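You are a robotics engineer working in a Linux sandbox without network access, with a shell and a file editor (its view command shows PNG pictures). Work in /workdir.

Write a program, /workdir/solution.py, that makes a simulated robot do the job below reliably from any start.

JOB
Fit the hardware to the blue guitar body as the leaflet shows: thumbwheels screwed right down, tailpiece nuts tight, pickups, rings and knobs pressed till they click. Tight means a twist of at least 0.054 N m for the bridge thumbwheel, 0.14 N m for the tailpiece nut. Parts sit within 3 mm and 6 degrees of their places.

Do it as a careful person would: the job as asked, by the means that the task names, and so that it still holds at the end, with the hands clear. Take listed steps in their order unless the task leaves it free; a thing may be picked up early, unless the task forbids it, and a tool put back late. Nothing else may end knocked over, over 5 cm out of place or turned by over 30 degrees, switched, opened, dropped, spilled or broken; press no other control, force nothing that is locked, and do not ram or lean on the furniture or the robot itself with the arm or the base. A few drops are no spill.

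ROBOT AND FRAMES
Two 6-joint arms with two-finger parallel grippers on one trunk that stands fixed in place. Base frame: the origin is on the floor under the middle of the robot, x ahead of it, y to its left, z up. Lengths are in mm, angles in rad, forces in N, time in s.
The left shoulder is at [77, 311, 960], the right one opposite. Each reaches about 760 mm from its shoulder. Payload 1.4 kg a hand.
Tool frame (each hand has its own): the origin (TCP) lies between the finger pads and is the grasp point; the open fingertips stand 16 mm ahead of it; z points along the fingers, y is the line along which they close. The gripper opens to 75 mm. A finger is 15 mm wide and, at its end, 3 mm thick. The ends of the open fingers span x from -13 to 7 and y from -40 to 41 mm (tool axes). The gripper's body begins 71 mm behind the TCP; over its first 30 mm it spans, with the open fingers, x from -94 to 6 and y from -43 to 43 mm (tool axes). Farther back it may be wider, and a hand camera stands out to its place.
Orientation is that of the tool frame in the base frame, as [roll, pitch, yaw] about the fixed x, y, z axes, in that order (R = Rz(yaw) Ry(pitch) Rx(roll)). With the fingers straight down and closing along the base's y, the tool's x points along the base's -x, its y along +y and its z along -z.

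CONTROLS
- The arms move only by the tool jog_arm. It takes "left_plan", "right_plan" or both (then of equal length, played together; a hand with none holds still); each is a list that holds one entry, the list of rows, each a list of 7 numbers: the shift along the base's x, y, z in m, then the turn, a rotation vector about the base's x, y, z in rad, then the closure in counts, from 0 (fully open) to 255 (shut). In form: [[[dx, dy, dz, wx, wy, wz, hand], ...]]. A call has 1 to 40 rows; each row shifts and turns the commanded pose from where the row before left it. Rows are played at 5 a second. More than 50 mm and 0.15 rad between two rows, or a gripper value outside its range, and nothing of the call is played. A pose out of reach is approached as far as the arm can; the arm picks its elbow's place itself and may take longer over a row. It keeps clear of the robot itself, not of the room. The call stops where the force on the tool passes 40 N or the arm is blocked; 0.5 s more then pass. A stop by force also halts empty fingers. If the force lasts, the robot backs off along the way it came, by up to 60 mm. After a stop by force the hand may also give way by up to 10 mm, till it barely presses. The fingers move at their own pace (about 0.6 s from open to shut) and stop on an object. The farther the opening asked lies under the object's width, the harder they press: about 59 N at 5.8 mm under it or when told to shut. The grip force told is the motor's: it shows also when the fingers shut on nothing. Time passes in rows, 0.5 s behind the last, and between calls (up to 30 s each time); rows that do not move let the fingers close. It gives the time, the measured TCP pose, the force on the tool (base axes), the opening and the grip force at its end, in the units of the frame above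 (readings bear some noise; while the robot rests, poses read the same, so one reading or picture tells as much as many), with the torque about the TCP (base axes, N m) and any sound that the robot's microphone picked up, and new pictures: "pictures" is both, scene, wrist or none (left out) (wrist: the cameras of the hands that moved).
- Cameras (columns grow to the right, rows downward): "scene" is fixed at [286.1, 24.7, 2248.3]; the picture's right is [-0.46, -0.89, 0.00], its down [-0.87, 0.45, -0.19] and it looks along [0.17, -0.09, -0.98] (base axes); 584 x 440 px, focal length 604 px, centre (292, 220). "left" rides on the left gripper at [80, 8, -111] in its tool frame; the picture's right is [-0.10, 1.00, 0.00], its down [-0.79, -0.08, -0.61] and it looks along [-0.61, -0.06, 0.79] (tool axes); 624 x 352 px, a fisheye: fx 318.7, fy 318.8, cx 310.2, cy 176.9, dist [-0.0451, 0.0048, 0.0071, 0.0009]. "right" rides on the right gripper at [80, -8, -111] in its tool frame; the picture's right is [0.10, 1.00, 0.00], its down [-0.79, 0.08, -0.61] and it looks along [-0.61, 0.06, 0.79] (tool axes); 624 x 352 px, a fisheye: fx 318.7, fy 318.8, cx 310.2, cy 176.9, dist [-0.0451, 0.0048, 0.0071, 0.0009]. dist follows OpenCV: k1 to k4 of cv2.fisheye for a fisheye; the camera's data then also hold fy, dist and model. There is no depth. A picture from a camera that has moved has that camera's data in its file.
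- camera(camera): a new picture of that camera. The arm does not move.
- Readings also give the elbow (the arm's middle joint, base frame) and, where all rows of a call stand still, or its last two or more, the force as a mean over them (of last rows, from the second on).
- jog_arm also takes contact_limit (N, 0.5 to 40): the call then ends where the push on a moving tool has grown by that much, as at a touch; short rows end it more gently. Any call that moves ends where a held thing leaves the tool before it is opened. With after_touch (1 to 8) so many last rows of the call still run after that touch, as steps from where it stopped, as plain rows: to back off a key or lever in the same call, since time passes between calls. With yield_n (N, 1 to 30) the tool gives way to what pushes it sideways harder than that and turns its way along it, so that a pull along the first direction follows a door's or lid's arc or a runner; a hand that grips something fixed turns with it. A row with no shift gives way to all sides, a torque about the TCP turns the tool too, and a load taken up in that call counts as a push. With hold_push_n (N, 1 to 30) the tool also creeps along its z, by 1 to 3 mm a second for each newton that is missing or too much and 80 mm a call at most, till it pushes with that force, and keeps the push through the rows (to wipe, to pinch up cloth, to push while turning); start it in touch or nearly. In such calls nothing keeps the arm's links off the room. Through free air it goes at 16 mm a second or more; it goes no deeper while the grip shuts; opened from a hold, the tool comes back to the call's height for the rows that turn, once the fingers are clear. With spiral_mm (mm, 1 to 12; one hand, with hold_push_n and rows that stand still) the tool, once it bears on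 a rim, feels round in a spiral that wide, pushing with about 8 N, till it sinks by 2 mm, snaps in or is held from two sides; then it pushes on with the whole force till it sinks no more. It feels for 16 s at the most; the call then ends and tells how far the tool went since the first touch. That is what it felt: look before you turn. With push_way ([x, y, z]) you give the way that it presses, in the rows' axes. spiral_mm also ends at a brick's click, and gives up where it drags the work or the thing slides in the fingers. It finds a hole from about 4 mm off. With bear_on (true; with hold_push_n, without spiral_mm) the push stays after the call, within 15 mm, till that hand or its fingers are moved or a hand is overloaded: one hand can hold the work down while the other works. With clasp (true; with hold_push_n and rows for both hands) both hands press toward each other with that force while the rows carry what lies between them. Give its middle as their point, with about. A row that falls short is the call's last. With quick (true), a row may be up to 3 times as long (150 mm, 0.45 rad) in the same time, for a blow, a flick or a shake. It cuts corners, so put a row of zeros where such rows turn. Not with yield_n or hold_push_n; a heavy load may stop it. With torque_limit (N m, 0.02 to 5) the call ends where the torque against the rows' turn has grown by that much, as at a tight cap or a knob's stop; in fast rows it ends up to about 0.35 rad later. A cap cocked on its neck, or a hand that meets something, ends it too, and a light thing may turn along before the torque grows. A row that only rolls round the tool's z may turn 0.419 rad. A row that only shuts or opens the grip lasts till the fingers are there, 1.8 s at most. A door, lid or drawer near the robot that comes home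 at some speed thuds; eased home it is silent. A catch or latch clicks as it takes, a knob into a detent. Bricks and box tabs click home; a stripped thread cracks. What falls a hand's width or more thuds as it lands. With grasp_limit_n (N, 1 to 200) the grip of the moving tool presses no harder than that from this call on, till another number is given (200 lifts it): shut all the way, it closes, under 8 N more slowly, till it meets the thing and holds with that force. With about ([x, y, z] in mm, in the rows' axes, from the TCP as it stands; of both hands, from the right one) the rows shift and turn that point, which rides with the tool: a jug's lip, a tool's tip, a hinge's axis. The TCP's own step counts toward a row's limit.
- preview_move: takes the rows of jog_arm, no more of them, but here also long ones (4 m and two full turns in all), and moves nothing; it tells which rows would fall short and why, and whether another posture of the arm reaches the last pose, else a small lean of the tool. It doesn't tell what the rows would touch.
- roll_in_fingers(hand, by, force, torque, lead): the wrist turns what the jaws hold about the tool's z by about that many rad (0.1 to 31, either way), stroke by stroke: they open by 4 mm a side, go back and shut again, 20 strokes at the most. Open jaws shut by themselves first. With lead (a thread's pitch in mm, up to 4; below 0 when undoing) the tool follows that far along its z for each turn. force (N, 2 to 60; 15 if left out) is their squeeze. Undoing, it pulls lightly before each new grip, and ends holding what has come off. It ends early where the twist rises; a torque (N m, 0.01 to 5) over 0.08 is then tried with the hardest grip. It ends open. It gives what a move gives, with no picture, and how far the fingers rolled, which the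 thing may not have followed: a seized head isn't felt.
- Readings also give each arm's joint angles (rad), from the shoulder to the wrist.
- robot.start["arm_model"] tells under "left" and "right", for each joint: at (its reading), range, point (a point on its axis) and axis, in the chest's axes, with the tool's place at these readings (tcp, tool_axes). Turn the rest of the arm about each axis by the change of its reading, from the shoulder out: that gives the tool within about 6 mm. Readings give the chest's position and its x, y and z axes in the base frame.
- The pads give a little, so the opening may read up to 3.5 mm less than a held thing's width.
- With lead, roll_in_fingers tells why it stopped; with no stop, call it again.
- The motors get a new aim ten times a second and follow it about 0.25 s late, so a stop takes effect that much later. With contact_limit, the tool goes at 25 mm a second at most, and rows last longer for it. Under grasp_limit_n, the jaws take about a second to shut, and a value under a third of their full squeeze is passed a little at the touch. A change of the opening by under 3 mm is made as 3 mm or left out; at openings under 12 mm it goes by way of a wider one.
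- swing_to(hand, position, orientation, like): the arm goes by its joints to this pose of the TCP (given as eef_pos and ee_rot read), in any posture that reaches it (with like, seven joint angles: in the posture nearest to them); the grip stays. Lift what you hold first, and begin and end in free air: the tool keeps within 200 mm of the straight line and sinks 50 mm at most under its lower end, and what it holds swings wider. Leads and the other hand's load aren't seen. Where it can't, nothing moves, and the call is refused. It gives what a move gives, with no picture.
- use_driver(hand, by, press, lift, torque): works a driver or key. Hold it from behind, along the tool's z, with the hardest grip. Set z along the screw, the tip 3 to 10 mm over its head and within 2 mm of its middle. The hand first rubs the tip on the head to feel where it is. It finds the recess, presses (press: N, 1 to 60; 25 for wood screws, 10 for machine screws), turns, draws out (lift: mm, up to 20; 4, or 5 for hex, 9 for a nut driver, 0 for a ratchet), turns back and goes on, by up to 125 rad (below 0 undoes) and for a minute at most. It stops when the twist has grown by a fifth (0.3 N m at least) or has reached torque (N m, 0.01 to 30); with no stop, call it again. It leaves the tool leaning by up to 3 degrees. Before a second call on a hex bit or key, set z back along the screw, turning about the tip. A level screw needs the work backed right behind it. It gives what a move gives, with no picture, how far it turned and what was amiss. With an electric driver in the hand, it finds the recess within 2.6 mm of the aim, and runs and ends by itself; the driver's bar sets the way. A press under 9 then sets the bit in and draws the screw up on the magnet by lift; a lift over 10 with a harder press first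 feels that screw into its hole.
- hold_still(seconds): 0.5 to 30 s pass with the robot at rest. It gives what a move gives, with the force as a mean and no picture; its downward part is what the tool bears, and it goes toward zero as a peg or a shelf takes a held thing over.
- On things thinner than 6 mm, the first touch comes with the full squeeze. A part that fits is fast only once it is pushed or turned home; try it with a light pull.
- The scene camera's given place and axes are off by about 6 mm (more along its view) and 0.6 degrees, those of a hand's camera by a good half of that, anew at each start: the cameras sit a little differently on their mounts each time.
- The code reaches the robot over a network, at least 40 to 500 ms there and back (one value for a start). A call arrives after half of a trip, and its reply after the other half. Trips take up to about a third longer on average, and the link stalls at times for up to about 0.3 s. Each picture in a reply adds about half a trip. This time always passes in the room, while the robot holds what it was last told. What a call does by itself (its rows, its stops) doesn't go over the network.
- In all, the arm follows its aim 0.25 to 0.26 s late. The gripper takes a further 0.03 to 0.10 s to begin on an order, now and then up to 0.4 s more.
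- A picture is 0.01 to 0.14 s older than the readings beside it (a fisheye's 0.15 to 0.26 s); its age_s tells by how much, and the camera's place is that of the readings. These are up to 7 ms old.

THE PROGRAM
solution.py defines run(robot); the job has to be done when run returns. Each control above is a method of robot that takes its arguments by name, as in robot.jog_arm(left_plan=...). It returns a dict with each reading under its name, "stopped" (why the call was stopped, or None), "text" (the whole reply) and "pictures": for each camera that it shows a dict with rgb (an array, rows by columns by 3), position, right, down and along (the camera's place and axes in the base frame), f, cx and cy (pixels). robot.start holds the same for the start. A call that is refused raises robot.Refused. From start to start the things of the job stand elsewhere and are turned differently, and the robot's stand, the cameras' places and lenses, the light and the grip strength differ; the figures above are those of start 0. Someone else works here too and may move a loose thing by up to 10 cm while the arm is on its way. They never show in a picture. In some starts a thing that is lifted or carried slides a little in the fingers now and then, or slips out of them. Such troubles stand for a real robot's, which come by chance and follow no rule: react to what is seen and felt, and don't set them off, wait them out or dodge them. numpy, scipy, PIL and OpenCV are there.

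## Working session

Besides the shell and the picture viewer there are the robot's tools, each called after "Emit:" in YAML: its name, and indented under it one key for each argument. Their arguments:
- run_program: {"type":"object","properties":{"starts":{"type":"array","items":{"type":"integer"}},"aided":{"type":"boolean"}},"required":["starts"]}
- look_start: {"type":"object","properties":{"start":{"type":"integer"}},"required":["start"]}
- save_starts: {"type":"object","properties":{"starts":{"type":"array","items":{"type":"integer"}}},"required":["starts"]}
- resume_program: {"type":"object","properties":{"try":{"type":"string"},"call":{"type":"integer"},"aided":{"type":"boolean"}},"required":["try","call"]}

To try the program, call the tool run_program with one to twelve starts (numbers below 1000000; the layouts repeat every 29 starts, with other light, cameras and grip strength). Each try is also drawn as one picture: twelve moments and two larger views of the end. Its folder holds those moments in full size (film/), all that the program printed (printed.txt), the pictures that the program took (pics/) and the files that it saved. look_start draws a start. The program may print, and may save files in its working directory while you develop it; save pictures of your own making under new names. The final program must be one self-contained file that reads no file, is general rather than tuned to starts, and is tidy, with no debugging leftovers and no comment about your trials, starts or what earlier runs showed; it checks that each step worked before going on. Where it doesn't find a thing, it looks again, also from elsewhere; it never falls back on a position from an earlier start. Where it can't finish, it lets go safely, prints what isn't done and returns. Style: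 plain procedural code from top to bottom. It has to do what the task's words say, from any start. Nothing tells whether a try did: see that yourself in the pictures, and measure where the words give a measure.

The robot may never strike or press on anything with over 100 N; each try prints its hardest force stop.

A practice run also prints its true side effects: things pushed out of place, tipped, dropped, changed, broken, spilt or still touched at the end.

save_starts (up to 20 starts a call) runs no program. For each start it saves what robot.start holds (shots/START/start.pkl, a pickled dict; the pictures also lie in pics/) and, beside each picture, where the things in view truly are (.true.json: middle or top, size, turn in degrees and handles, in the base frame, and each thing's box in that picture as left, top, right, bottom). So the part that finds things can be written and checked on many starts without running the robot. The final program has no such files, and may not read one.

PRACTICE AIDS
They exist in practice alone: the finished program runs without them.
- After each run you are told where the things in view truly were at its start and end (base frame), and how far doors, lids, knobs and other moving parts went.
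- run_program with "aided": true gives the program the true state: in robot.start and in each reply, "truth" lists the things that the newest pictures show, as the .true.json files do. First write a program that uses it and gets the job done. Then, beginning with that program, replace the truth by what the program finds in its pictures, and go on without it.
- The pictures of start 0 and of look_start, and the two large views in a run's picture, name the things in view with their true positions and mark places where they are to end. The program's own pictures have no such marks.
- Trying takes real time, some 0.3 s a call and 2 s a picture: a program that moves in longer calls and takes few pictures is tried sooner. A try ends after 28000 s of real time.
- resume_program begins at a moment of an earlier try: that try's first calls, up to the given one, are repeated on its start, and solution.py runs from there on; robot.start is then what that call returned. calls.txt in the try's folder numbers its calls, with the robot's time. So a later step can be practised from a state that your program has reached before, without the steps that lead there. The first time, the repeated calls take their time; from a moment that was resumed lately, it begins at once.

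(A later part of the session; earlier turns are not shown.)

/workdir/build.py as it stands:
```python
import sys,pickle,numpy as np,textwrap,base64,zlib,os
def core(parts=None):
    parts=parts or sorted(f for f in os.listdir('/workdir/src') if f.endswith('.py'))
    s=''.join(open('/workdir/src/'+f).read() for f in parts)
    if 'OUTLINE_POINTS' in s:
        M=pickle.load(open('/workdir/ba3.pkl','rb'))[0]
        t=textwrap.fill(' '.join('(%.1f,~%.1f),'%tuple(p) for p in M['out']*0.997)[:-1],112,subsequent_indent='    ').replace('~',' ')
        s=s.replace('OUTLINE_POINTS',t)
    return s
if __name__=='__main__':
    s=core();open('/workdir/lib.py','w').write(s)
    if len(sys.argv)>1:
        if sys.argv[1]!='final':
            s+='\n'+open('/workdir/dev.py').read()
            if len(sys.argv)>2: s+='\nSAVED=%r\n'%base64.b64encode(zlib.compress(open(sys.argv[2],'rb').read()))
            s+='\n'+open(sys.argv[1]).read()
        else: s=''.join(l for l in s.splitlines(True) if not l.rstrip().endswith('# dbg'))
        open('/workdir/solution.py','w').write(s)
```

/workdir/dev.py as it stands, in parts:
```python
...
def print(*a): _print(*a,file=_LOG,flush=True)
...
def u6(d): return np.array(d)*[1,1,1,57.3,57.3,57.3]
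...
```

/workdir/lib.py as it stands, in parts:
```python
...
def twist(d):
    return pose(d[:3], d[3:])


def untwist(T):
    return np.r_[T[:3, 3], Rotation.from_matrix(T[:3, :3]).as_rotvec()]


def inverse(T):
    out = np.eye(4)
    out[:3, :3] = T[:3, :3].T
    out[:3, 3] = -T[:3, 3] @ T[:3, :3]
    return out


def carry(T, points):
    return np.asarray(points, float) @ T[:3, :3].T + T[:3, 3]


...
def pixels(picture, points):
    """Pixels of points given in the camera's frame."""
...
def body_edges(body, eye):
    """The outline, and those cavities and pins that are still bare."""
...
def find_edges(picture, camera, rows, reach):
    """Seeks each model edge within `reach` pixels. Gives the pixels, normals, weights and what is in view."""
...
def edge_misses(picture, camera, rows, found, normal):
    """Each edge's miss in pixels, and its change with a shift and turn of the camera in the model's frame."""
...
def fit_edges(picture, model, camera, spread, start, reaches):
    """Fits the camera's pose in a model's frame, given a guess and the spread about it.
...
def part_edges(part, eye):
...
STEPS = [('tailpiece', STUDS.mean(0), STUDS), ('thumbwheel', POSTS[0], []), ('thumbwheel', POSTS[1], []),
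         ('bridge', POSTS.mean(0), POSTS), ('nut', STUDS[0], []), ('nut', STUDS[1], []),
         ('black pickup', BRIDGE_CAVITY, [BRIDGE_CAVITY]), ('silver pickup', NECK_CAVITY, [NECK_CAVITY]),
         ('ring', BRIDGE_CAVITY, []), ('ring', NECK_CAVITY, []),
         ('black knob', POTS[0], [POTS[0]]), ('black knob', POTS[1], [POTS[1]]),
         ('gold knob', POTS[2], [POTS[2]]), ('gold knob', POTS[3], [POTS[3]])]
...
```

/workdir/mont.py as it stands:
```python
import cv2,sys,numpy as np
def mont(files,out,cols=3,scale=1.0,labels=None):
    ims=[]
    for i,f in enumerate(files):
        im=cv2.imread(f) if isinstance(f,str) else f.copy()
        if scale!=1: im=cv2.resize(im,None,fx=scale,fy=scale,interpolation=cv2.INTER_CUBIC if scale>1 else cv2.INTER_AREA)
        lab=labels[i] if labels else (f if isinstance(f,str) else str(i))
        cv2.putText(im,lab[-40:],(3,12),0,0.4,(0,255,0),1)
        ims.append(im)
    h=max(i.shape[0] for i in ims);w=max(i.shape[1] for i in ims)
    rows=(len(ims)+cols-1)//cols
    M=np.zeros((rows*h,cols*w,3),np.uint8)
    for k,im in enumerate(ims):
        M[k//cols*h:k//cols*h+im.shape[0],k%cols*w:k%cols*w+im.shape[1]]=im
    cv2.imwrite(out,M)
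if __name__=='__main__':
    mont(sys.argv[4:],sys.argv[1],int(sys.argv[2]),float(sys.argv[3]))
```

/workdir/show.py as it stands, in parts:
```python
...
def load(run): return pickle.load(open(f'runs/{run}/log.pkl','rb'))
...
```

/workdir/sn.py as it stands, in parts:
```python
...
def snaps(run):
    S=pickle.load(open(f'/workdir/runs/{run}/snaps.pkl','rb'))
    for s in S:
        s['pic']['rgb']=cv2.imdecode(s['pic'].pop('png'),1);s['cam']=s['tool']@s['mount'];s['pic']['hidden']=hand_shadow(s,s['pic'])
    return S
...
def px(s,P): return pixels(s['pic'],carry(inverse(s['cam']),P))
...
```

```bash
cd /workdir; cat dev.py ed.py seg.sh vw.py sn.py; ls runs | tail -30; nproc; free -g
```

```text
import pickle as _pk, base64 as _b64, zlib as _zl, traceback as _tb
np.set_printoptions(precision=2,suppress=True,linewidth=200)
SNAPS=[];TRUTH={};NCALL=[0];SAVED=None
_take=take_reply
_LOG=open('log.txt','w');_print=print
def print(*a): _print(*a,file=_LOG,flush=True)
def take_reply(arm,reply):
    NCALL[0]+=1
    for t in reply.get('truth',[]):
        old=TRUTH.setdefault(t['name'],[]);old[:]=[o for o in old if np.linalg.norm(np.subtract(o['centre'],t['centre']))>15]+[t]
    ex=[l for l in reply['text'].split('\n') if not l.startswith(('stops so far','left_','right_','time','chest','left joints','right joints'))]
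    if ex or reply['stopped']: print('   >>',reply['time'],reply['stopped'],ex)
    _take(arm,reply);h=arm['hand']
    print('   .',NCALL[0],reply['time'],h[0],tool(arm)[:3,3],'lead',(joints_for(arm,arm['command'],arm['q'])[0]-arm['q'])/DEG,'F',reply.get(h+'_mean force',reply[h+'_contact_force']),reply[h+'_moment'],'w',reply[h+'_width'],reply[h+'_grip_force'])
    return reply
def snap(arm,tag,**k):
    p=picture_of(arm);w=arm['world']
    q={a:b for a,b in p.items() if a not in('rgb','float','hidden')};q['png']=cv2.imencode('.png',p['rgb'])[1]
    SNAPS.append(dict(tag=tag,hand=arm['hand'],pic=q,tool=tool(arm),mount=arm['mount'],width=arm['width'],body=w['body']['pose'],time=arm['reply']['time'],
       part=None if w['part'] is None else dict(w['part'],edges=None),held=arm['held'] is not None,truth=arm['reply'].get('truth'),**k))
def checkpoint(world,name):
    w=dict(world,robot=None)
    def strip(t): return None if t is None else {k:(v.__name__ if callable(v) else v) for k,v in t.items()}
    for h in SIDE: w[h]=dict(world[h],world=None,picture=None,held=world[h]['held'] is not None,reply={k:v for k,v in world[h]['reply'].items() if k!='pictures'})
    w['body']=strip(w['body']);w['part']=strip(w['part'])
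    _pk.dump((w,TRUTH),open(f'cp_{name}.pkl','wb'));print('CHECKPOINT',name,max(world[h]['reply']['time'] for h in SIDE))
def restore(robot):
    w,t=_pk.loads(_zl.decompress(_b64.b64decode(SAVED)));TRUTH.update(t);w['robot']=robot
    for k in('body','part'):
        if w[k]: w[k]['edges']=globals()[w[k]['edges']]
    for h in SIDE: w[h]['world']=w;w[h]['held']=w['part'] if w[h]['held'] else None
    return w
def finish():
    _pk.dump(SNAPS,open('snaps.pkl','wb'))
def u6(d): return np.array(d)*[1,1,1,57.3,57.3,57.3]
def startup(robot):
    for t in robot.start.get('truth',[]): TRUTH.setdefault(t['name'],[]).append(t)
    world=new_world(robot);park(world['right']);park(world['left'])
    for hand in('left','right'):
        arm=world[hand];calibrate_camera(arm)
        if hand=='left': print('found',find_body(arm),u6(untwist(world['body']['pose'])))
        print('learn',learn_arm(arm),u6(untwist(world['body']['pose'])));park(arm)
    return world
def from_truth(world,p):
    b=TRUTH['blue guitar body'][-1];T=pose((b['centre'][0]+.1,b['centre'][1]+1.4,BODY_Z),(b['yaw']+90)*DEG*UP)
    return carry(world['body']['pose']@inverse(T),p)
TN={'thumbwheel':'bridge thumbwheel','nut':'tailpiece nut','gold knob':'gold volume knob','black knob':'black tone knob','tailpiece':'stop tailpiece','bridge':'saddle bridge','ring':'pickup ring','black pickup':'black bridge pickup','silver pickup':'silver neck pickup'}
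def tr(arm,kind=None,again=False):
    if 'truth' not in arm['world']['robot'].start: return ''
    p=picture_of(arm) if not again else None
    T=arm['world']['robot'].camera(camera=arm['hand']).get('truth',[]) if again else arm['reply'].get('truth') or arm.get('truth',[])
    L=sorted([t for t in T if t['name'] in TN.values() and (kind is None or t['name']==TN[kind])],key=lambda t:np.linalg.norm(t['centre']-carry(inverse(arm['world'].get('gauge',np.eye(4))),tool(arm)[:3,3])))
    return [(t['centre'],t['yaw'],t['tilt'],t['foot_top_z']) for t in L[:1]]
def picture_of(arm):
    if arm['picture'] is None:
        r=arm['world']['robot'].camera(camera=arm['hand']);arm['picture']=r['pictures'][arm['hand']];arm['reply']=dict(arm['reply'],truth=r.get('truth'))
    if 'hidden' not in arm['picture']: arm['picture']['hidden']=hand_shadow(arm,arm['picture'])
    return arm['picture']
def set_gauge(world):
    if 'blue guitar body' in TRUTH:
        b=TRUTH['blue guitar body'][-1]
        world['gauge']=world['body']['pose']@inverse(pose((b['centre'][0]+.1,b['centre'][1]+1.4,BODY_Z),(b['yaw']+90)*DEG*UP))
def sub(f,*pairs):
    s=open('/workdir/src/'+f).read()
    for a,b in zip(pairs[::2],pairs[1::2]):
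        assert s.count(a)==1,(f,a,s.count(a));s=s.replace(a,b)
    open('/workdir/src/'+f,'w').write(s)
def between(f,a,b,new):
    s=open('/workdir/src/'+f).read();i=s.index(a);j=s.index(b,i) if b else len(s)
    open('/workdir/src/'+f,'w').write(s[:i]+new+s[j:])
#!/bin/bash
# seg.sh RUN STEP [head] [width]
awk -v a="^DONE $(($2-1)) " -v b="^DONE $2 " -v z=$2 '(z==0&&/^READY/)||$0~a{f=1;next} f{print} $0~b{exit}' runs/$1/log.txt | grep -v "^   \. \|settle\|^CHECK" | sed 's/; the commanded.*//; s/  */ /g' | cut -c1-${4:-170} | head -${3:-30}
from sn import *
import sys
def overlay(s,half=60,k=3,at=None):
    pts=[];p=s['part'];B=s['body']
    body=dict(covered=[]);rows=body_edges(body,(inverse(B)@s['cam'])[:3,3]);pts.append((px(s,carry(B,rows[:,:3])),(0,255,255)))
    c=px(s,carry(s['tool'],(0,0,12)))
    if p is not None:
        T=s['tool']@p['pose'] if s['held'] else p['pose']
        pts.append((px(s,carry(T,part_edges(p,(inverse(T)@s['cam'])[:3,3])[:,:3])),(0,0,255)));c=px(s,T[:3,3])
    return crop(s['pic'],c,half,k,pts,1.2)
if __name__=='__main__':
    S=snaps(sys.argv[1]);half=int(sys.argv[2]);idx=eval('np.r_['+sys.argv[3]+']') if len(sys.argv)>3 else range(len(S))
    cols=int(sys.argv[4]) if len(sys.argv)>4 else 4
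    mont([overlay(S[i],half,800/cols/half) for i in idx],'v/a.png',cols,1,['%d %s %.0f'%(i,S[i]['tag'],S[i]['time']) for i in idx]);print(len(S),[(i,s['tag']) for i,s in enumerate(S)])
from lib import *
import pickle
from mont import mont
np.set_printoptions(precision=2,suppress=True,linewidth=200)
def snaps(run):
    S=pickle.load(open(f'/workdir/runs/{run}/snaps.pkl','rb'))
    for s in S:
        s['pic']['rgb']=cv2.imdecode(s['pic'].pop('png'),1);s['cam']=s['tool']@s['mount'];s['pic']['hidden']=hand_shadow(s,s['pic'])
    return S
def crop(p,c,half,k,pts=(),gain=1):
    x0,y0=int(c[0])-half,int(c[1])-half
    im=cv2.warpAffine(p['rgb'][:,:,::-1].copy(),np.array([[k,0,-k*x0],[0,k,-k*y0]],float),(int(2*half*k),int(2*half*k)),flags=cv2.INTER_CUBIC)
    if gain!=1: im=np.uint8(255*(im/255.)**(1/gain))
    for uv,col in pts:
        for u in np.reshape(uv,(-1,2)): cv2.circle(im,(int(round((u[0]-x0)*k)),int(round((u[1]-y0)*k))),1,col,-1)
    return np.ascontiguousarray(im[::-1,::-1])
def px(s,P): return pixels(s['pic'],carry(inverse(s['cam']),P))
def full(s): return np.ascontiguousarray(s['pic']['rgb'][::-1,::-1,::-1])
017_start0
018_start3
018_start9
019_start24
019_start9
020_start24
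021_start0
021_start24
021_start3
021_start9
022_start12
022_start15
022_start16
022_start23
022_start24
022_start27
022_start3
022_start7
023_start1
023_start10
023_start13
023_start15
023_start2
023_start22
023_start26
023_start27
023_start28
023_start5
023_start6
023_start8
2
               total        used        free      shared  buff/cache   available
Mem:               3           0           3           0           0           3
Swap:              0           0           0
```

```bash
cd /workdir; python3 build.py; ./seg.sh 023_start1 13 30 200; echo; ./seg.sh 023_start27 6 24 200; echo; ./seg.sh 023_start28 7 16 200
```

```text
FOUND gold knob 0.89 [438.3 318.43 746. ] 0.95 6574.3
FETCH gold knob [ 0. 0. 0. 30. 0. -0.]
 Z [438.27 318.33 744.86] 746.0 [([437.0, 316.0, 754.0], 112.0, 0, [746.0, 762.0])]
 Z [438.57 318.4 745.35] 746.0 [([437.0, 316.0, 754.0], 112.0, 0, [746.0, 762.0])]
grip 23.5 [ 0.01 -0.28 22.51]
NOT SEEN True
PUT BACK
FOUND gold knob 1.19 [437.88 320.26 746. ] 0.89 6601.9
FETCH gold knob [ 0. 0. 0. 30. 0. -0.]
 Z [437.52 319.94 745.75] 746.0 [([436.0, 317.0, 754.0], 112.0, 0, [746.0, 762.0])]
 Z [437.94 319.58 745.53] 746.0 [([436.0, 317.0, 754.0], 112.0, 0, [746.0, 762.0])]
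grip 23.5 [-0.33 -1.25 22.33]
NOT SEEN True
PUT BACK
FOUND gold knob 1.17 [437. 321.8 746. ] 0.89 6632.2
FETCH gold knob [ 0. 0. 0. 30. 0. -0.]
 Z [436.57 321.31 745.46] 746.0 [([435.0, 319.0, 754.0], 112.0, 0, [746.0, 762.0])]
 Z [436.56 321.39 745.52] 746.0 [([435.0, 319.0, 754.0], 112.0, 0, [746.0, 762.0])]
grip 23.6 [-0.18 -0.73 22.38]
NOT SEEN True
PUT BACK
FOUND gold knob 1.22 [435.22 324.31 746. ] 0.94 6659.6
FETCH gold knob [ 0. 0. 0. 30. 0. -0.]
 Z [434.84 325.12 745.61] 746.0 [([433.0, 321.0, 754.0], 111.0, 0, [746.0, 762.0])]
 Z [435.21 325.16 745.72] 746.0 [([433.0, 321.0, 754.0], 111.0, 0, [746.0, 762.0])]
grip 23.6 [ 0.1 -1.5 21.7]
NOT SEEN True
PUT BACK
FOUND gold knob 1.18 [434.1 326.07 746. ] 0.96 6693.4
FETCH gold knob [ 0. 0. 0. 30. 0. -0.]

FOUND black pickup 1.14 [ 591.15 -358.83 746. ] 0.41 4805.1
FETCH black pickup [ 82.13 2. -10. -97.87 2. 10. ]
 Z [ 590.42 -358.38 746.53] 746.0 [([588.0, -365.0, 760.0], -8.0, 0, [746.0, 774.0])]
 Z [ 590.03 -357.97 746.3 ] 746.0 [([588.0, -365.0, 760.0], -8.0, 0, [746.0, 774.0])]
grip 38.1 [ 0.39 4.68 34.8 ]
NOT SEEN True
PUT BACK
FOUND black pickup 1.09 [ 590.34 -357.63 746. ] 0.41 4845.2
FETCH black pickup [ 81.5 2. -10. -98.5 2. 10. ]
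 Z [ 591.63 -357.76 745.73] 746.0 [([588.0, -364.0, 760.0], -9.0, 0, [746.0, 774.0])]
 Z [ 591.22 -357.43 746. ] 746.0 [([588.0, -364.0, 760.0], -9.0, 0, [746.0, 774.0])]
grip 38.2 [-0.73 5.34 34.09]
NOT SEEN True
PUT BACK
FOUND black pickup 1.1 [ 590.9 -359.72 746. ] 0.44 4900.8
FETCH black pickup [ 82.18 2. -10. -97.82 2. 10. ]
 Z [ 590. -356.79 746.19] 746.0 [([588.0, -367.0, 760.0], -8.0, 0, [746.0, 774.0])]
 Z [ 590.57 -358.07 746.16] 746.0 [([588.0, -367.0, 760.0], -8.0, 0, [746.0, 774.0])]
grip 38.6 [ 2.18 -5. 32.75]
NOT SEEN True
PUT BACK
FOUND black pickup 1.12 [ 588.93 -361.3 746. ] 0.37 4953.2
FETCH black pickup [ 81.83 2. -10. -98.17 2. 10. ]
 Z [ 588.3 -357.96 745.8 ] 746.0 [([586.0, -368.0, 760.0], -9.0, 0, [746.0, 774.0])]

FOUND silver pickup 0.99 [ 578.83 -490.24 746. ] 0.9 1614.2
FETCH silver pickup [ 3.43 22. -0. ]
 Z [ 579.69 -490.16 745.95] 746.0 [([592.0, -485.0, 760.0], -86.0, 0, [746.0, 774.0])]
 Z [ 579.8 -490.22 746.12] 746.0 [([592.0, -485.0, 760.0], -86.0, 0, [746.0, 774.0])]
grip 37.2 [ 9.94 -0.26 34.34]
NOT SEEN True
PUT BACK
FOUND silver pickup 0.95 [ 577.01 -488.89 746. ] 0.92 1649.8
FETCH silver pickup [ 3.74 22. -0. ]
 Z [ 578.59 -488.36 746.35] 746.0 [([591.0, -484.0, 760.0], -86.0, 0, [746.0, 774.0])]
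 Z [ 578.44 -488.48 746.42] 746.0 [([591.0, -484.0, 760.0], -86.0, 0, [746.0, 774.0])]
grip 37.5 [ 7.79 -0.5 30.89]
NOT SEEN True
PUT BACK
FOUND silver pickup 0.98 [ 576.79 -485.52 746. ] 0.95 1700.3
FETCH silver pickup [ 4.33 22. -0. ]
```

```bash
cd /workdir; cat > idx.py <<'E'
import pickle,sys
S=pickle.load(open(f'/workdir/runs/{sys.argv[1]}/snaps.pkl','rb'))
a,b=float(sys.argv[2]),float(sys.argv[3])
print(' '.join('%d:%s@%.0f%s'%(i,s['tag'].replace(' ',''),s['time'],'H' if s['held'] else '') for i,s in enumerate(S) if a<=s['time']<=b))
E
for r in 1 27 28 26; do echo $r; grep "^DONE" runs/023_start$r/log.txt | cut -c6-40 | tr '\n' ';'; echo; done
```

```text
1
0 tailpiece True 144.8;1 thumbwheel True 301.0;2 thumbwheel True 972.2;3 bridge True 1008.6;4 nut True 2266.6;5 nut False 6088.2;6 black pickup True 6163.9;7 silver pickup True 6319.8;8 ring True 6377.1;9 ring True 6442.8;10 black knob True 6481.7;11 black knob True 6521.5;12 gold knob True 6566.5;13 gold knob False 6819.6;
27
0 tailpiece True 139.8;1 thumbwheel True 391.6;2 thumbwheel REFUSED row 1 steps fa;3 bridge True 593.6;4 nut False 4537.1;5 nut True 4793.3;6 black pickup True 5109.1;7 silver pickup True 5173.1;8 ring True 5226.7;9 ring True 5278.7;10 black knob True 5319.6;11 black knob True 5368.5;12 gold knob True 5410.6;13 gold knob True 5457.0;
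28
0 tailpiece True 144.5;1 thumbwheel True 389.4;2 thumbwheel True 990.0;3 bridge True 1050.1;4 nut True 1295.5;5 nut True 1549.3;6 black pickup True 1604.2;7 silver pickup True 1798.7;8 ring True 1849.3;9 ring True 1923.9;10 black knob True 1968.0;11 black knob False 3014.0;12 gold knob True 3060.4;13 gold knob True 3105.1;
26
0 tailpiece True 175.3;1 thumbwheel True 346.7;2 thumbwheel True 502.4;3 bridge True 692.6;4 nut True 5066.5;5 nut True 5321.4;6 black pickup False 5546.1;7 silver pickup False 5753.9;8 ring True 5812.4;9 ring False 6126.9;10 black knob True 6182.9;11 black knob True 6243.0;12 gold knob True 6335.7;13 gold knob False 7495.6;
```

```bash
cd /workdir; python3 idx.py 023_start1 6570 6640; python3 idx.py 023_start27 4800 4900; python3 idx.py 023_start28 1610 1700; python3 idx.py 023_start26 5321 5400;  python3 idx.py 023_start26 6335 6400
```

```text
153:over@6571 154:over@6574 155:part0.89@6576 156:part0.77@6578 157:part0.81@6580 158:part0.86@6582H 159:part0.95@6587H 160:over@6600 161:over@6602 162:part0.90@6605 163:part0.87@6606 164:part0.89@6612 165:part0.86@6614H 166:part0.90@6620H 167:over@6632 168:part0.93@6635 169:part0.82@6636 170:part0.80@6638
66:over@4800 67:over@4805 68:part0.76@4812 69:part0.74@4813 70:part0.65@4821 71:part0.45@4823H 72:part0.00@4829H 73:part0.00@4830H 74:over@4845 75:part0.79@4852 76:part0.75@4853 77:part0.69@4862 78:part0.42@4864H 79:part0.00@4870H 80:part0.00@4872H 81:over@4886 82:over@4891 83:over@4896
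147:over@1614 148:part0.81@1620 149:part0.81@1621 150:part0.80@1627 151:part0.80@1629H 152:part0.66@1634H 153:over@1650 154:part0.82@1655 155:part0.80@1656 156:part0.82@1659 157:part0.80@1660H 158:part0.62@1666H 159:over@1684 160:over@1690 161:over@1695
83:seated0.74@5321 84:over@5329 85:over@5334 86:part0.54@5339 87:part0.00@5341 88:over@5348 89:over@5355 90:over@5360 91:part0.00@5366 92:over@5373 93:over@5380 94:over@5386 95:over@5391 96:part0.00@5397
222:seated0.74@6336 223:over@6341 224:part0.68@6347 225:part0.75@6348 226:part0.80@6353 227:part0.80@6355H 228:lost@6363H
```

```bash
cd /workdir; cat > vf.py <<'E'
from sn import *
import sys
def overlay(s,k=1):
    p=s['part'];B=s['body'];im=cv2.resize(np.ascontiguousarray(s['pic']['rgb'][:,:,::-1]),None,fx=k,fy=k,interpolation=cv2.INTER_CUBIC)
    rows=body_edges(dict(covered=[]),(inverse(B)@s['cam'])[:3,3]);pts=[(px(s,carry(B,rows[:,:3])),(0,255,255))]
    if p is not None:
        T=s['tool']@p['pose'] if s['held'] else p['pose']
        pts.append((px(s,carry(T,part_edges(p,(inverse(T)@s['cam'])[:3,3])[:,:3])),(0,0,255)))
    for uv,col in pts:
        for u in uv:
            if np.abs(u).max()<2000: cv2.circle(im,(int(round((u[0]+.5)*k-.5)),int(round((u[1]+.5)*k-.5))),0,col,-1) if k<1.5 else cv2.circle(im,(int(round((u[0]+.5)*k-.5)),int(round((u[1]+.5)*k-.5))),1,col,-1)
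    return np.ascontiguousarray(im[::-1,::-1])
if __name__=='__main__':
    ims=[];lab=[]
    k=float(sys.argv[1]);cols=int(sys.argv[2])
    for a in sys.argv[3:]:
        r,ix=a.split(':',1);S=snaps(r)
        for i in eval('np.r_['+ix+']'): ims.append(overlay(S[i],k));lab.append('%s %d %s %.0f'%(r[4:],i,S[i]['tag'],S[i]['time']))
    mont(ims,'v/a.png',cols,1,lab)
E
python3 vf.py 1.2 2 023_start1:159 023_start27:71,72 023_start28:152 023_start26:87,228
```

```text
(no output)
```

View /workdir/v/a.png

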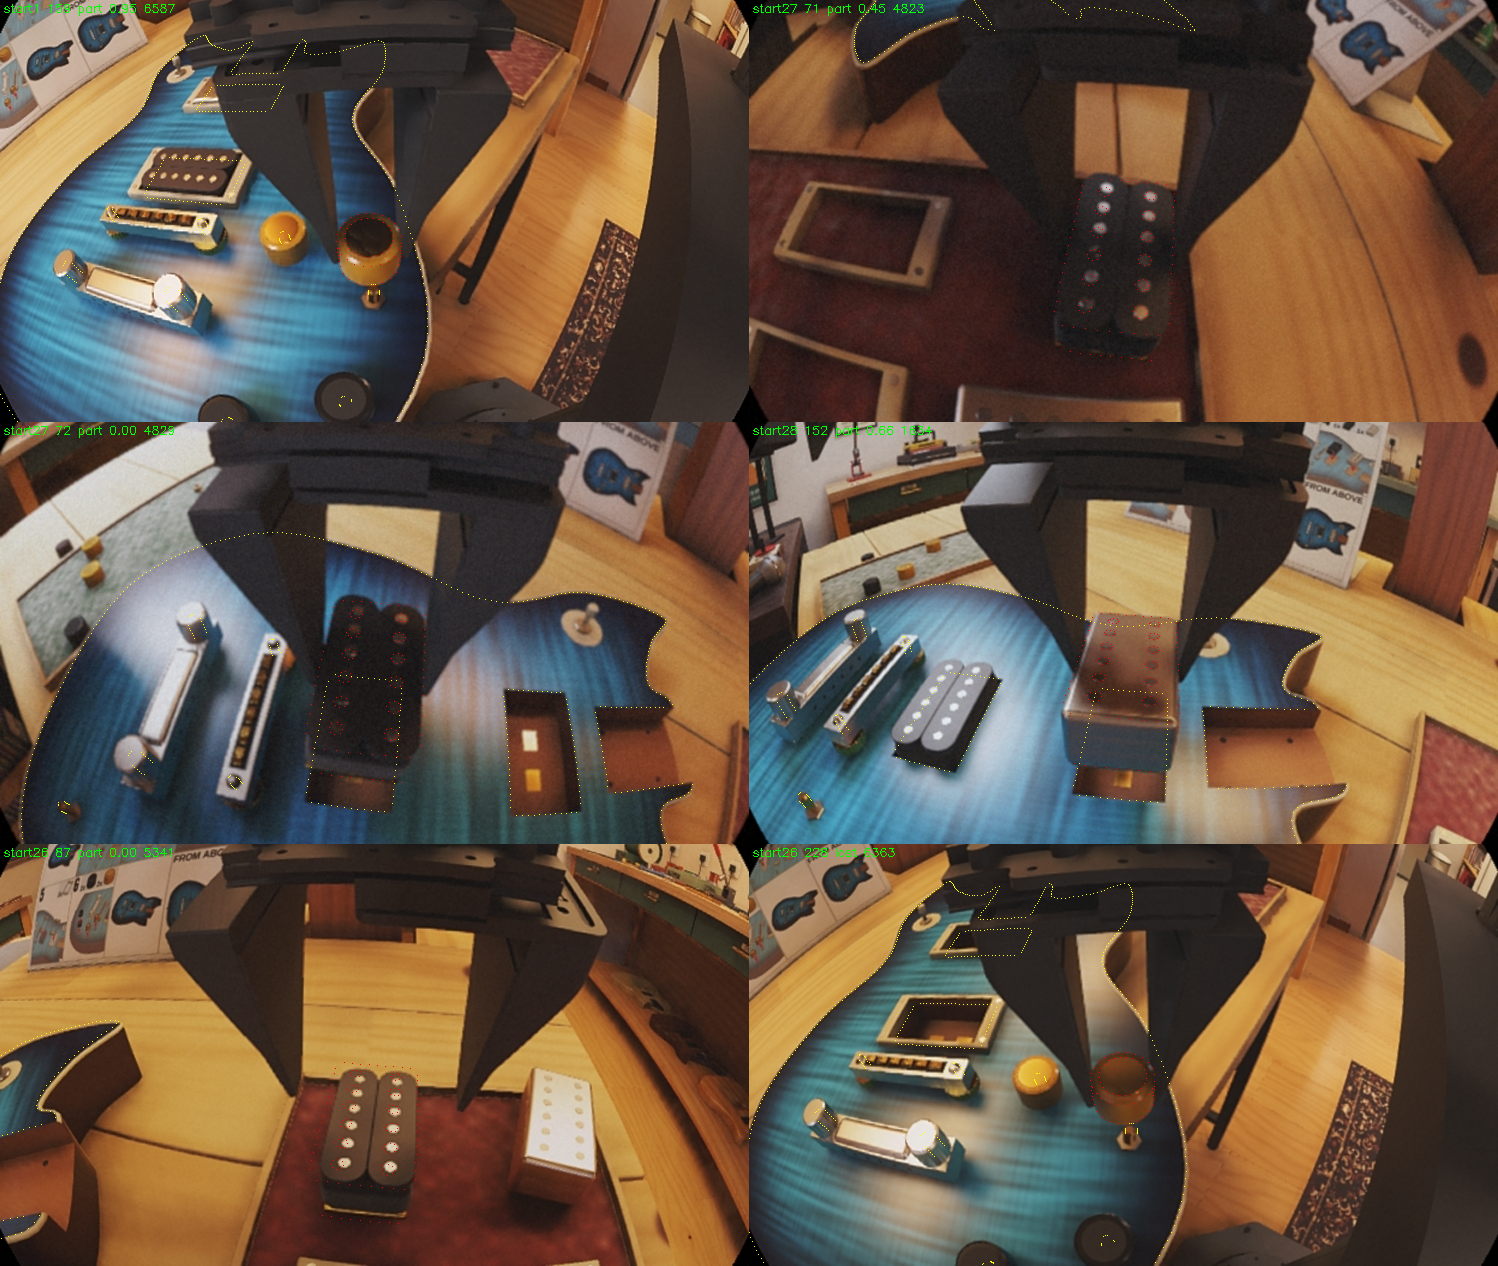

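```bash
cd /workdir; cat > bs.py <<'E'
from sn import *
import sys
def covered_at(run,t):
    cov=[]
    for l in open(f'runs/{run}/log.txt'):
        if l.startswith('DONE'):
            w=l.split()
            if float(w[-1])<=t and w[-2]=='True': cov+=list(STEPS[int(w[1])][2])
    return cov
def show(s,cov,k=1.2):
    B=s['body'];cam=inverse(B)@s['cam'];body=dict(covered=cov)
    sp=np.diag(np.square([1,1,1,.003,.003,.003]))
    d,told,m,n=fit_edges(s['pic'],lambda e:body_edges(body,e),cam,sp,np.zeros(6),(4,3,2.5,2.5))
    cam=twist(d)@cam;rows=body_edges(body,cam[:3,3]);f,nr,w,vis=find_edges(s['pic'],cam,rows,2.5);miss,_=edge_misses(s['pic'],cam,rows,f,nr)
    im=cv2.resize(np.ascontiguousarray(s['pic']['rgb'][:,:,::-1]),None,fx=k,fy=k,interpolation=cv2.INTER_CUBIC)
    uv=pixels(s['pic'],carry(inverse(cam),rows[:,:3]))
    for u,ww,v,ms in zip(uv,w,vis,miss):
        if v: cv2.circle(im,(int((u[0]+.5)*k),int((u[1]+.5)*k)),2,(0,0,255) if ww==0 else (0,255,0) if abs(ms)<0.8 else (255,0,255),-1)
    return np.ascontiguousarray(im[::-1,::-1]),m,n
if __name__=='__main__':
    ims=[];lab=[]
    for a in sys.argv[1:]:
        r,ix=a.split(':',1);S=snaps(r)
        for i in eval('np.r_['+ix+']'):
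            im,m,n=show(S[i],covered_at(r,S[i]['time']));ims.append(im);lab.append('%s %d %s %.0f/%d=%.2f'%(r[4:],i,S[i]['tag'],m,n,m/max(n,1)));print(lab[-1])
    mont(ims,'v/a.png',2,1,lab)
E
python3 bs.py 023_start1:159 023_start28:152 023_start26:85,228,86,87
```

```text
start1 159 part 0.95 84/96=0.87
start28 152 part 0.66 172/265=0.65
start26 85 over 195/204=0.96
start26 228 lost 83/163=0.51
start26 86 part 0.54 2/76=0.03
start26 87 part 0.00 70/72=0.97
```

View /workdir/v/a.png

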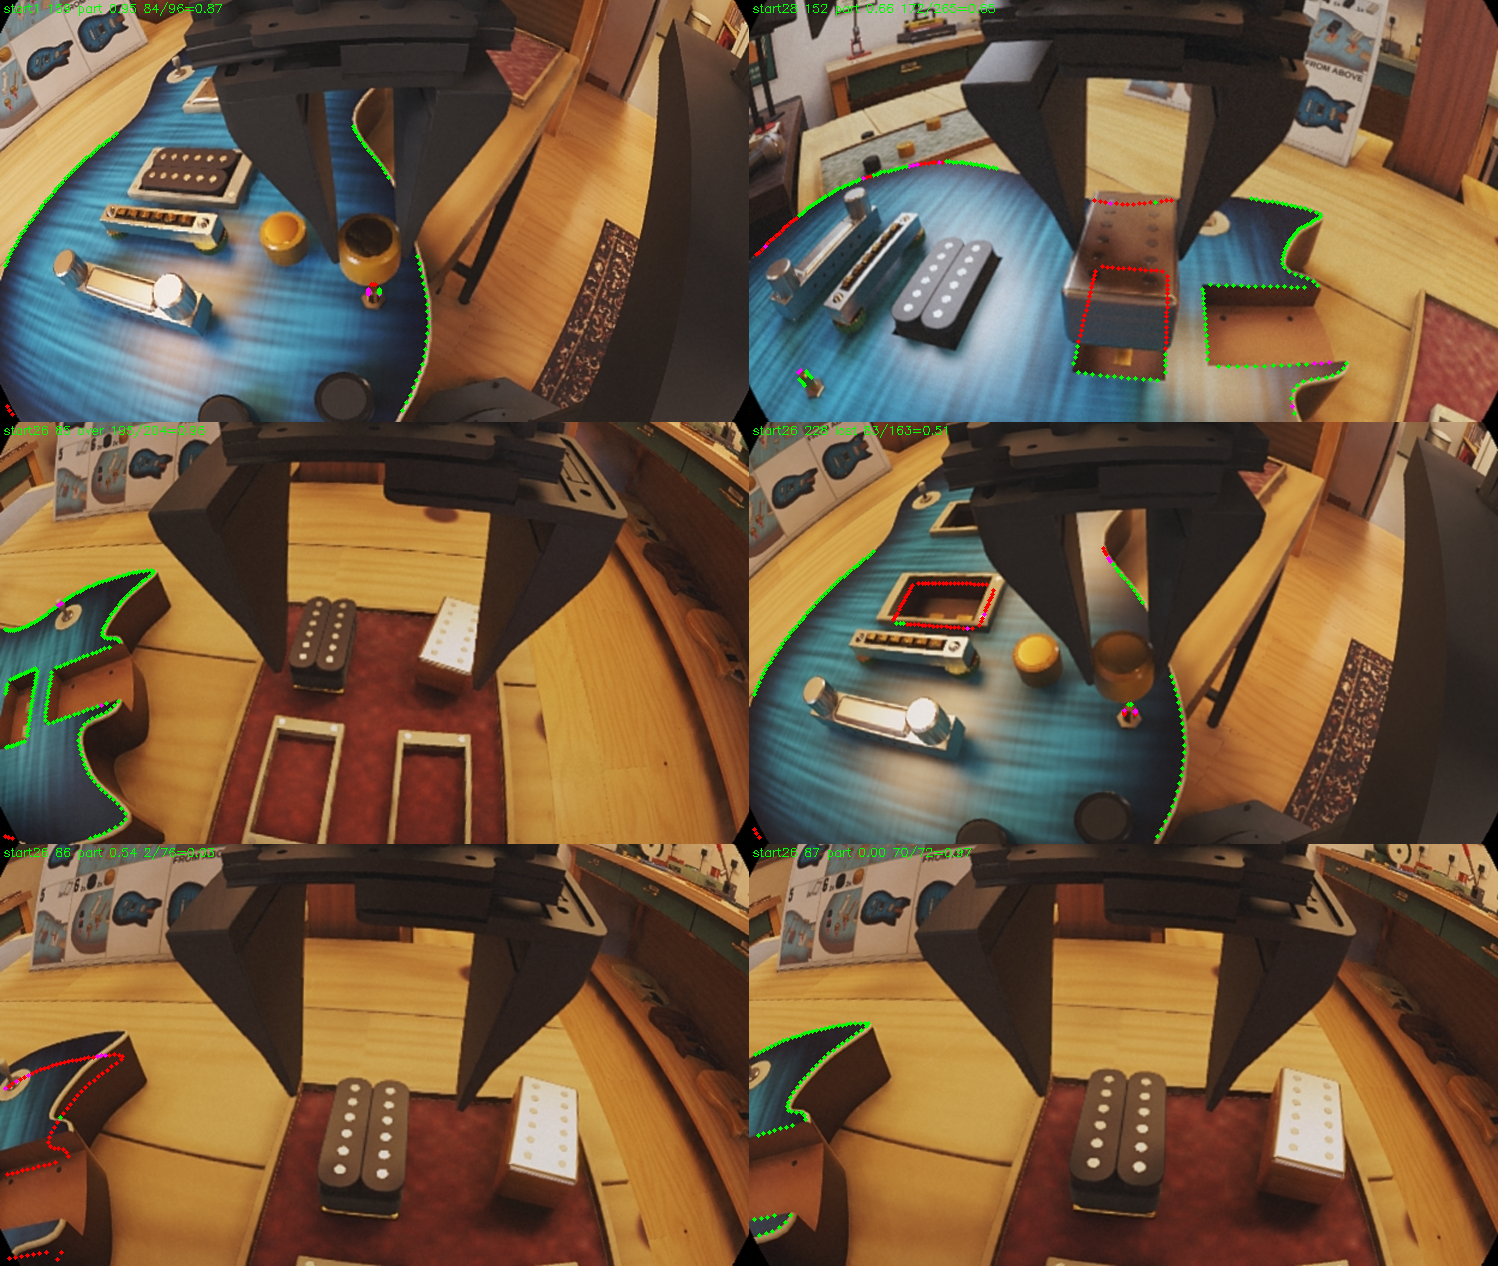

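```bash
cd /workdir; awk '/^DONE 5 /{f=1} f{print}' runs/023_start26/log.txt | head -30 | cut -c1-220; python3 - <<'E'
from sn import *
S=snaps('023_start26')
for i in range(84,97): print(i,S[i]['tag'],S[i]['time'],u6(untwist(S[i]['tool'])) if 0 else S[i]['tool'][:3,3],S[i]['pic']['position'],S[i]['pic'].get('age_s'),S[i]['body'][:3,3], None if S[i]['part'] is None else S[i]['part']['pose'][:3,3])
E
```

```text
DONE 5 nut True 5321.4
CHECKPOINT s5 5321.4
   . 3707 5322.6 l [334.65 117.54 877.11] lead [ 0.11 -0.03 -0.59  0.44 -0.02 -1.27] F [3.4, -1.3, 0.3] [-0.05, 0.0, -0.02] w 41.6 0.1
   . 3708 5323.5 l [334.74 117.48 878.9 ] lead [ 0.08 -0.01 -0.18  0.08 -0.02 -0.2 ] F [0.2, 0.1, 0.1] [-0.01, -0.03, 0.06] w 41.6 0.1
   . 3709 5326.1 l [330.04 389.47 949.29] lead [-0.22 -0.03 -0.02  0.17 -0.41 -0.47] F [1.6, 0.2, 0.5] [0.0, -0.02, 0.06] w 41.6 0.0
   . 3710 5327.0 l [329.55 389.35 949.42] lead [-0.24 -0.01 -0.03  0.05 -0.44 -0.44] F [-0.5, -0.5, 0.3] [0.01, -0.01, 0.0] w 41.6 0.0
   . 3711 5328.8 r [ 353.37 -303.15  864.29] lead [ 0.    0.49  0.5  -0.03 -0.39 -0.36] F [0.4, -0.7, 1.4] [0.03, 0.05, 0.02] w 75.0 0.1
   . 3712 5334.0 r [ 501.73 -300.73  861.92] lead [-0.09  0.31 -0.06  0.42 -0.4  -0.61] F [-4.0, -0.3, -0.6] [0.04, -0.05, -0.02] w 75.0 0.1
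FOUND black pickup 1.14 [ 590.6  -256.87  746.  ] 0.67 5334.0
FETCH black pickup [-0.91 16.    0.  ]
   . 3713 5339.3 r [ 587.87 -259.23  833.87] lead [ 0.03  0.48 -1.19  1.05 -0.3  -0.03] F [-8.4, -1.3, -1.6] [0.03, -0.06, 0.01] w 61.9 0.0
   Z [ 582.37 -254.38  754.16] 746.0 [([605.0, -244.0, 760.0], -90.0, 0, [746.0, 774.0])]
   . 3714 5340.9 r [ 581.59 -256.46  806.63] lead [ 0.03 -1.27  1.93 -1.02 -0.3   0.  ] F [9.7, 0.5, -1.1] [0.07, 0.06, -0.03] w 61.9 0.0
TAKE FAILED 61.9
   . 3715 5342.4 r [ 584.73 -257.29  810.11] lead [-0.09  0.03  0.77 -0.12 -0.46 -0.1 ] F [-5.2, -0.8, 0.2] [0.01, -0.06, -0.03] w 61.9 0.2
   . 3716 5343.7 r [ 584.25 -257.34  809.5 ] lead [-0.08  0.06  0.56  0.05 -0.46 -0.09] F [-2.68, -0.17, 0.16] [0.01, -0.03, 0.04] w 73.1 0.0
   . 3717 5345.1 r [ 587.51 -257.26  847.23] lead [ 0.03  0.07  0.48  0.29 -0.15  0.02] F [-4.5, -0.6, -0.4] [-0.02, -0.04, 0.0] w 73.1 0.1
   . 3718 5346.2 r [ 590.15 -258.22  868.99] lead [-0.03  0.26  0.41  0.17 -0.52 -0.19] F [-8.9, -0.4, -2.1] [0.02, -0.07, 0.06] w 73.1 0.1
   . 3719 5347.7 r [ 507.38 -301.1   865.52] lead [-0.21 -0.49  2.2  -0.56 -0.8  -0.58] F [5.3, 0.5, 2.5] [-0.03, 0.05, -0.01] w 73.1 0.1
   . 3720 5354.8 r [ 351.51 -407.77  860.97] lead [-0.04 -0.1   0.36  0.01 -0.52 -0.41] F [2.8, 0.1, 0.2] [-0.01, 0.06, -0.01] w 73.1 0.1
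   . 3721 5359.9 r [ 491.6  -409.29  861.76] lead [ 0.03  0.52 -0.46  0.88 -0.42 -0.13] F [-3.8, 1.2, -0.9] [0.01, -0.04, 0.02] w 73.1 0.1
FOUND black pickup 0.86 [ 589.5 -257.6  746. ] 0.65 5359.9
FETCH black pickup [-1.06 14.    0.  ]
   . 3722 5365.9 r [ 591.03 -259.11  840.19] lead [-0.04  0.68 -0.16  0.77 -0.41  0.06] F [-10.2, -1.2, -1.8] [0.03, -0.09, 0.03] w 61.9 0.0
TAKE FAILED 61.9
   . 3723 5367.6 r [ 594.11 -259.48  842.11] lead [ 0.05 -1.    2.34 -1.05 -0.3  -0.1 ] F [11.2, 1.9, 1.7] [-0.01, 0.1, -0.05] w 61.9 0.0
   . 3724 5368.9 r [ 591.82 -260.15  837.69] lead [-0.04 -0.85  1.18 -0.47 -0.45 -0.1 ] F [3.64, 0.28, 0.51] [-0.02, 0.02, 0.0] w 73.1 0.0
   . 3725 5370.1 r [ 585.26 -261.59  865.76] lead [-0.01  1.24 -0.59  1.47 -0.36 -0.03] F [-1.2, 0.1, -0.9] [0.05, -0.05, 0.01] w 73.1 0.0
   . 3726 5372.9 r [ 349.4  -406.48  855.71] lead [-0.18 -1.62  0.93 -0.75 -0.57 -0.38] F [4.4, -1.2, -0.5] [0.01, 0.05, -0.03] w 73.1 0.0
   . 3727 5378.4 r [ 351.32 -407.14  863.07] lead [-0.1  -0.55  0.33  0.31 -0.13 -0.31] F [-3.0, 0.6, -1.8] [-0.02, -0.03, 0.06] w 73.1 0.1
84 over 5328.8 [ 353.32 -303.22  864.15] [ 268.7 -295.5  958.6] 0.198 [429.43  45.28 785.  ] None
85 over 5334.0 [ 501.04 -300.49  861.87] [ 418.  -294.9  957.1] 0.19 [429.6   45.27 785.  ] None
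86 part 0.54 5339.3 [ 587.15 -259.06  829.95] [ 490.8 -249.6  915.4] 0.173 [429.72  45.34 784.47] [ 582.37 -254.38  754.16]
87 part 0.00 5340.9 [ 581.59 -256.46  806.63] [ 485.1 -246.5  892.1] 0.171 [429.72  45.34 784.47] [ 582.37 -254.38  754.16]
88 over 5347.7 [ 507.38 -301.1   865.52] [ 422.4 -294.9  962.1] 0.168 [429.72  45.34 784.47] None
89 over 5354.8 [ 351.4  -407.96  860.91] [ 266.9 -405.8  957.5] 0.18 [429.72  45.34 784.47] None
90 over 5359.9 [ 491.47 -409.34  862.15] [ 406.5 -405.7  958.2] 0.182 [429.77  45.37 784.46] None
91 part 0.00 5365.9 [ 591.03 -259.11  840.19] [ 494.4 -249.1  925.2] 0.189 [429.77  45.37 784.46] [ 589.5 -257.6  746. ]
92 over 5372.9 [ 349.4  -406.48  855.71] [ 267.  -405.2  954.4] 0.18 [429.77  45.37 784.46] None
93 over 5380.4 [ 491.75 -409.78  863.43] [ 407.1 -406.1  959.6] 0.171 [429.8   45.37 784.46] None
94 over 5386.0 [ 352.8  -304.    860.39] [ 268.8 -295.9  957.1] 0.179 [429.76  45.31 784.46] None
95 over 5391.3 [ 501.72 -300.58  861.67] [ 417.6 -295.5  958. ] 0.175 [429.86  45.26 784.45] None
96 part 0.00 5397.1 [ 596.79 -256.77  842.71] [ 499.2 -247.1  925.8] 0.197 [429.86  45.26 784.45] [ 590.49 -256.46  746.  ]
```

```bash
cd /workdir; cat > ld.py <<'E'
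import re,sys,numpy as np
np.set_printoptions(precision=2,suppress=True,linewidth=200)
def rows(run):
    out=[]
    for l in open(f'runs/{run}/log.txt'):
        m=re.match(r'   \. (\d+) ([\d.]+) (\w) \[(.*?)\] lead \[(.*?)\] F \[(.*?)\] \[(.*?)\] w ([\d.]+)',l)
        if m: out.append((int(m[1]),float(m[2]),m[3],np.array(m[4].split(),float),np.array(m[5].split(),float),np.array(m[6].split(','),float),np.array(m[7].split(','),float),float(m[8])))
    return out
if __name__=='__main__':
  for r in (1,2,5,6,8,10,13,15,22,26,27,28):
    R=rows(f'023_start{r}');s=''
    for h in 'lr':
        L=np.array([x[4] for x in R if x[2]==h and x[3][2]>845])
        s+=' %s n=%d sd %s'%(h,len(L),1.48*np.median(np.abs(L-np.median(L,0)),0))
    print(r,s)
E
python3 ld.py; awk '/^READY/{f=1} f{print}' runs/023_start26/log.txt | head -34 | cut -c1-200
```

```text
1  l n=136 sd [0.1  0.43 0.46 0.31 0.12 0.18] r n=66 sd [0.22 0.39 0.62 0.33 0.1  0.23]
2  l n=99 sd [0.19 0.34 0.38 0.36 0.12 0.28] r n=58 sd [0.16 0.39 0.56 0.36 0.13 0.13]
5  l n=91 sd [0.15 0.3  0.49 0.44 0.1  0.19] r n=55 sd [0.16 0.47 0.5  0.33 0.16 0.19]
6  l n=102 sd [0.1  0.44 0.38 0.3  0.1  0.18] r n=56 sd [0.12 0.63 0.54 0.37 0.1  0.11]
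8  l n=96 sd [0.15 0.4  0.51 0.37 0.12 0.12] r n=55 sd [0.16 0.37 0.3  0.27 0.18 0.16]
10  l n=90 sd [0.19 0.45 0.58 0.42 0.13 0.17] r n=55 sd [0.24 0.61 0.56 0.31 0.09 0.12]
13  l n=101 sd [0.12 0.38 0.49 0.38 0.13 0.24] r n=55 sd [0.1  0.44 0.46 0.31 0.09 0.12]
15  l n=85 sd [0.13 0.38 0.41 0.31 0.12 0.16] r n=58 sd [0.09 0.49 0.44 0.31 0.17 0.14]
22  l n=104 sd [0.13 0.43 0.55 0.5  0.15 0.18] r n=63 sd [0.18 0.47 0.62 0.3  0.12 0.22]
26  l n=279 sd [0.15 0.38 0.41 0.27 0.19 0.27] r n=167 sd [0.12 0.58 0.64 0.5  0.16 0.15]
27  l n=99 sd [0.13 0.41 0.58 0.46 0.15 0.18] r n=88 sd [0.18 0.46 0.89 0.53 0.12 0.22]
28  l n=175 sd [0.13 0.52 0.7  0.52 0.09 0.18] r n=80 sd [0.16 0.37 0.61 0.47 0.12 0.12]
READY True
CHECKPOINT near 115.6
   . 66 117.0 l [337.99 118.69 875.88] lead [ 0.09 -0.45 -0.41  0.54  0.04  0.03] F [-0.4, -0.3, -2.6] [-0.01, -0.03, -0.01] w 30.2 0.1
   . 67 119.5 l [332.   388.3  949.02] lead [-0.31 -0.17 -0.04  0.35 -0.03 -0.57] F [-3.7, -1.6, -2.8] [-0.06, -0.04, 0.01] w 30.2 0.0
   . 68 120.4 l [331.34 388.51 949.07] lead [-0.25 -0.11 -0.08  0.21 -0.04 -0.4 ] F [0.4, 0.4, 0.2] [-0.01, -0.04, 0.03] w 30.2 0.1
   . 69 122.2 r [ 351.94 -303.27  863.06] lead [ 0.18  0.19  0.52 -0.3  -0.02  0.07] F [0.0, 0.2, 0.7] [0.0, 0.01, 0.03] w 75.0 0.0
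FOUND tailpiece 1.08 [ 376.95 -253.78  746.  ] 0.61 122.2
FETCH tailpiece [-1.11 22.    0.  ]
   . 70 127.1 r [ 372.46 -255.24  820.03] lead [ 0.27 -0.2   0.31 -0.48  0.38  0.36] F [4.2, -0.7, -0.6] [0.03, 0.06, 0.05] w 43.0 0.0
   Z [ 376.84 -253.72  746.95] 746.0 [([389.0, -243.0, 753.0], -90.0, 0, [746.0, 760.0])]
   . 71 128.4 r [ 374.63 -254.73  791.23] lead [ 0.31  0.54  0.28 -0.44  0.39  0.28] F [-0.7, -0.9, 0.0] [0.0, -0.03, 0.01] w 43.0 0.1
TAKE FAILED 43.0
   . 72 129.8 r [ 373.87 -254.85  790.84] lead [-0.05  0.04 -0.05  0.02  0.01  0.05] F [-1.8, -0.1, 0.9] [0.0, -0.03, -0.01] w 43.0 0.0
   . 73 131.2 r [ 373.85 -254.86  790.83] lead [ 0.03  0.02 -0.06  0.04  0.02  0.06] F [-0.47, -0.17, 0.05] [0.0, 0.01, -0.04] w 54.0 0.0
   . 74 132.4 r [ 371.31 -255.22  822.84] lead [ 0.13 -0.19 -0.47  0.32  0.13  0.13] F [-0.1, -0.1, -2.6] [-0.01, -0.04, 0.0] w 54.0 0.1
   . 75 133.6 r [ 368.88 -255.5   861.41] lead [ 0.   -0.15 -0.61  0.44  0.07  0.01] F [0.0, 0.1, -1.7] [0.02, -0.03, -0.04] w 54.0 0.1
   . 76 135.6 r [ 498.33 -300.42  860.14] lead [-0.19  0.43 -0.72  0.37 -0.35 -0.27] F [-4.7, 0.5, -1.4] [0.01, -0.05, -0.04] w 75.0 0.0
   . 77 140.9 r [ 349.56 -405.92  860.42] lead [-0.15  0.02  0.06 -0.26 -0.1   0.05] F [3.9, -2.3, -0.5] [0.07, 0.06, 0.03] w 75.0 0.0
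FOUND tailpiece 1.1 [ 371.04 -282.88  746.  ] 0.61 140.9
FETCH tailpiece [-1.31 22.    0.  ]
   . 78 146.5 r [ 367.47 -282.85  820.28] lead [-0.05 -0.26  0.4  -0.37  0.1  -0.11] F [1.2, -0.5, -0.5] [0.0, 0.04, 0.04] w 43.0 0.1
   Z [ 371.19 -283.61  746.73] 746.0 [([383.0, -273.0, 753.0], -91.0, 0, [746.0, 760.0])]
   . 79 147.8 r [ 368.68 -282.31  790.48] lead [-0.08  0.29  0.51 -0.71 -0.07 -0.14] F [-2.0, 0.0, 0.8] [0.0, 0.08, -0.04] w 43.0 0.0
   Z [ 371.16 -283.45  746.86] 746.0 [([383.0, -273.0, 753.0], -91.0, 0, [746.0, 760.0])]
   . 80 148.9 r [ 367.59 -282.73  784.11] lead [-0.24  0.25  0.23 -0.09 -0.23 -0.23] F [-0.1, -0.1, 1.1] [-0.01, 0.03, 0.01] w 31.1 0.1
      settle [0.16 0.64 0.62]
   . 81 150.1 r [ 367.46 -282.79  765.77] lead [-0.24  0.38  0.09  0.06 -0.28 -0.2 ] F [-2.2, -0.7, 2.7] [-0.01, 0.08, 0.02] w 31.1 0.2
      settle [0.02 0.57 0.46]
   . 82 151.9 r [ 366.83 -282.66  765.79] lead [-0.25  0.43  0.03  0.07 -0.31 -0.16] F [-0.27, 0.15, 0.44] [0.01, 0.02, 0.04] w 18.3 49.6
grip 18.3 [ 2.95 -0.71 19.29]
   . 83 153.6 r [ 362.44 -283.07  786.49] lead [-0.13 -0.7  -0.1  -0.34 -0.08 -0.02] F [-0.9, -0.4, -2.8] [-0.02, -0.03, -0.03] w 18.3 50.5
   . 84 154.9 r [ 359.3  -283.16  859.3 ] lead [-0.06 -0.72 -0.47  0.27 -0.06 -0.02] F [0.3, -0.4, -2.9] [0.02, -0.04, 0.03] w 18.3 49.8
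   . 85 158.7 r [374.8  130.63 847.59] lead [ 0.05 -0.58 -0.51 -0.05 -0.19  0.11] F [0.6, 1.1, -2.0] [-0.01, 0.01, -0.03] w 18.3 50.1
   . 86 160.1 r [375.84 133.37 837.94] lead [ 0.22 -1.23  1.11 -0.88 -0.17  0.28] F [0.4, 1.5, -0.3] [-0.01, 0.0, 0.02] w 18.3 50.0
```

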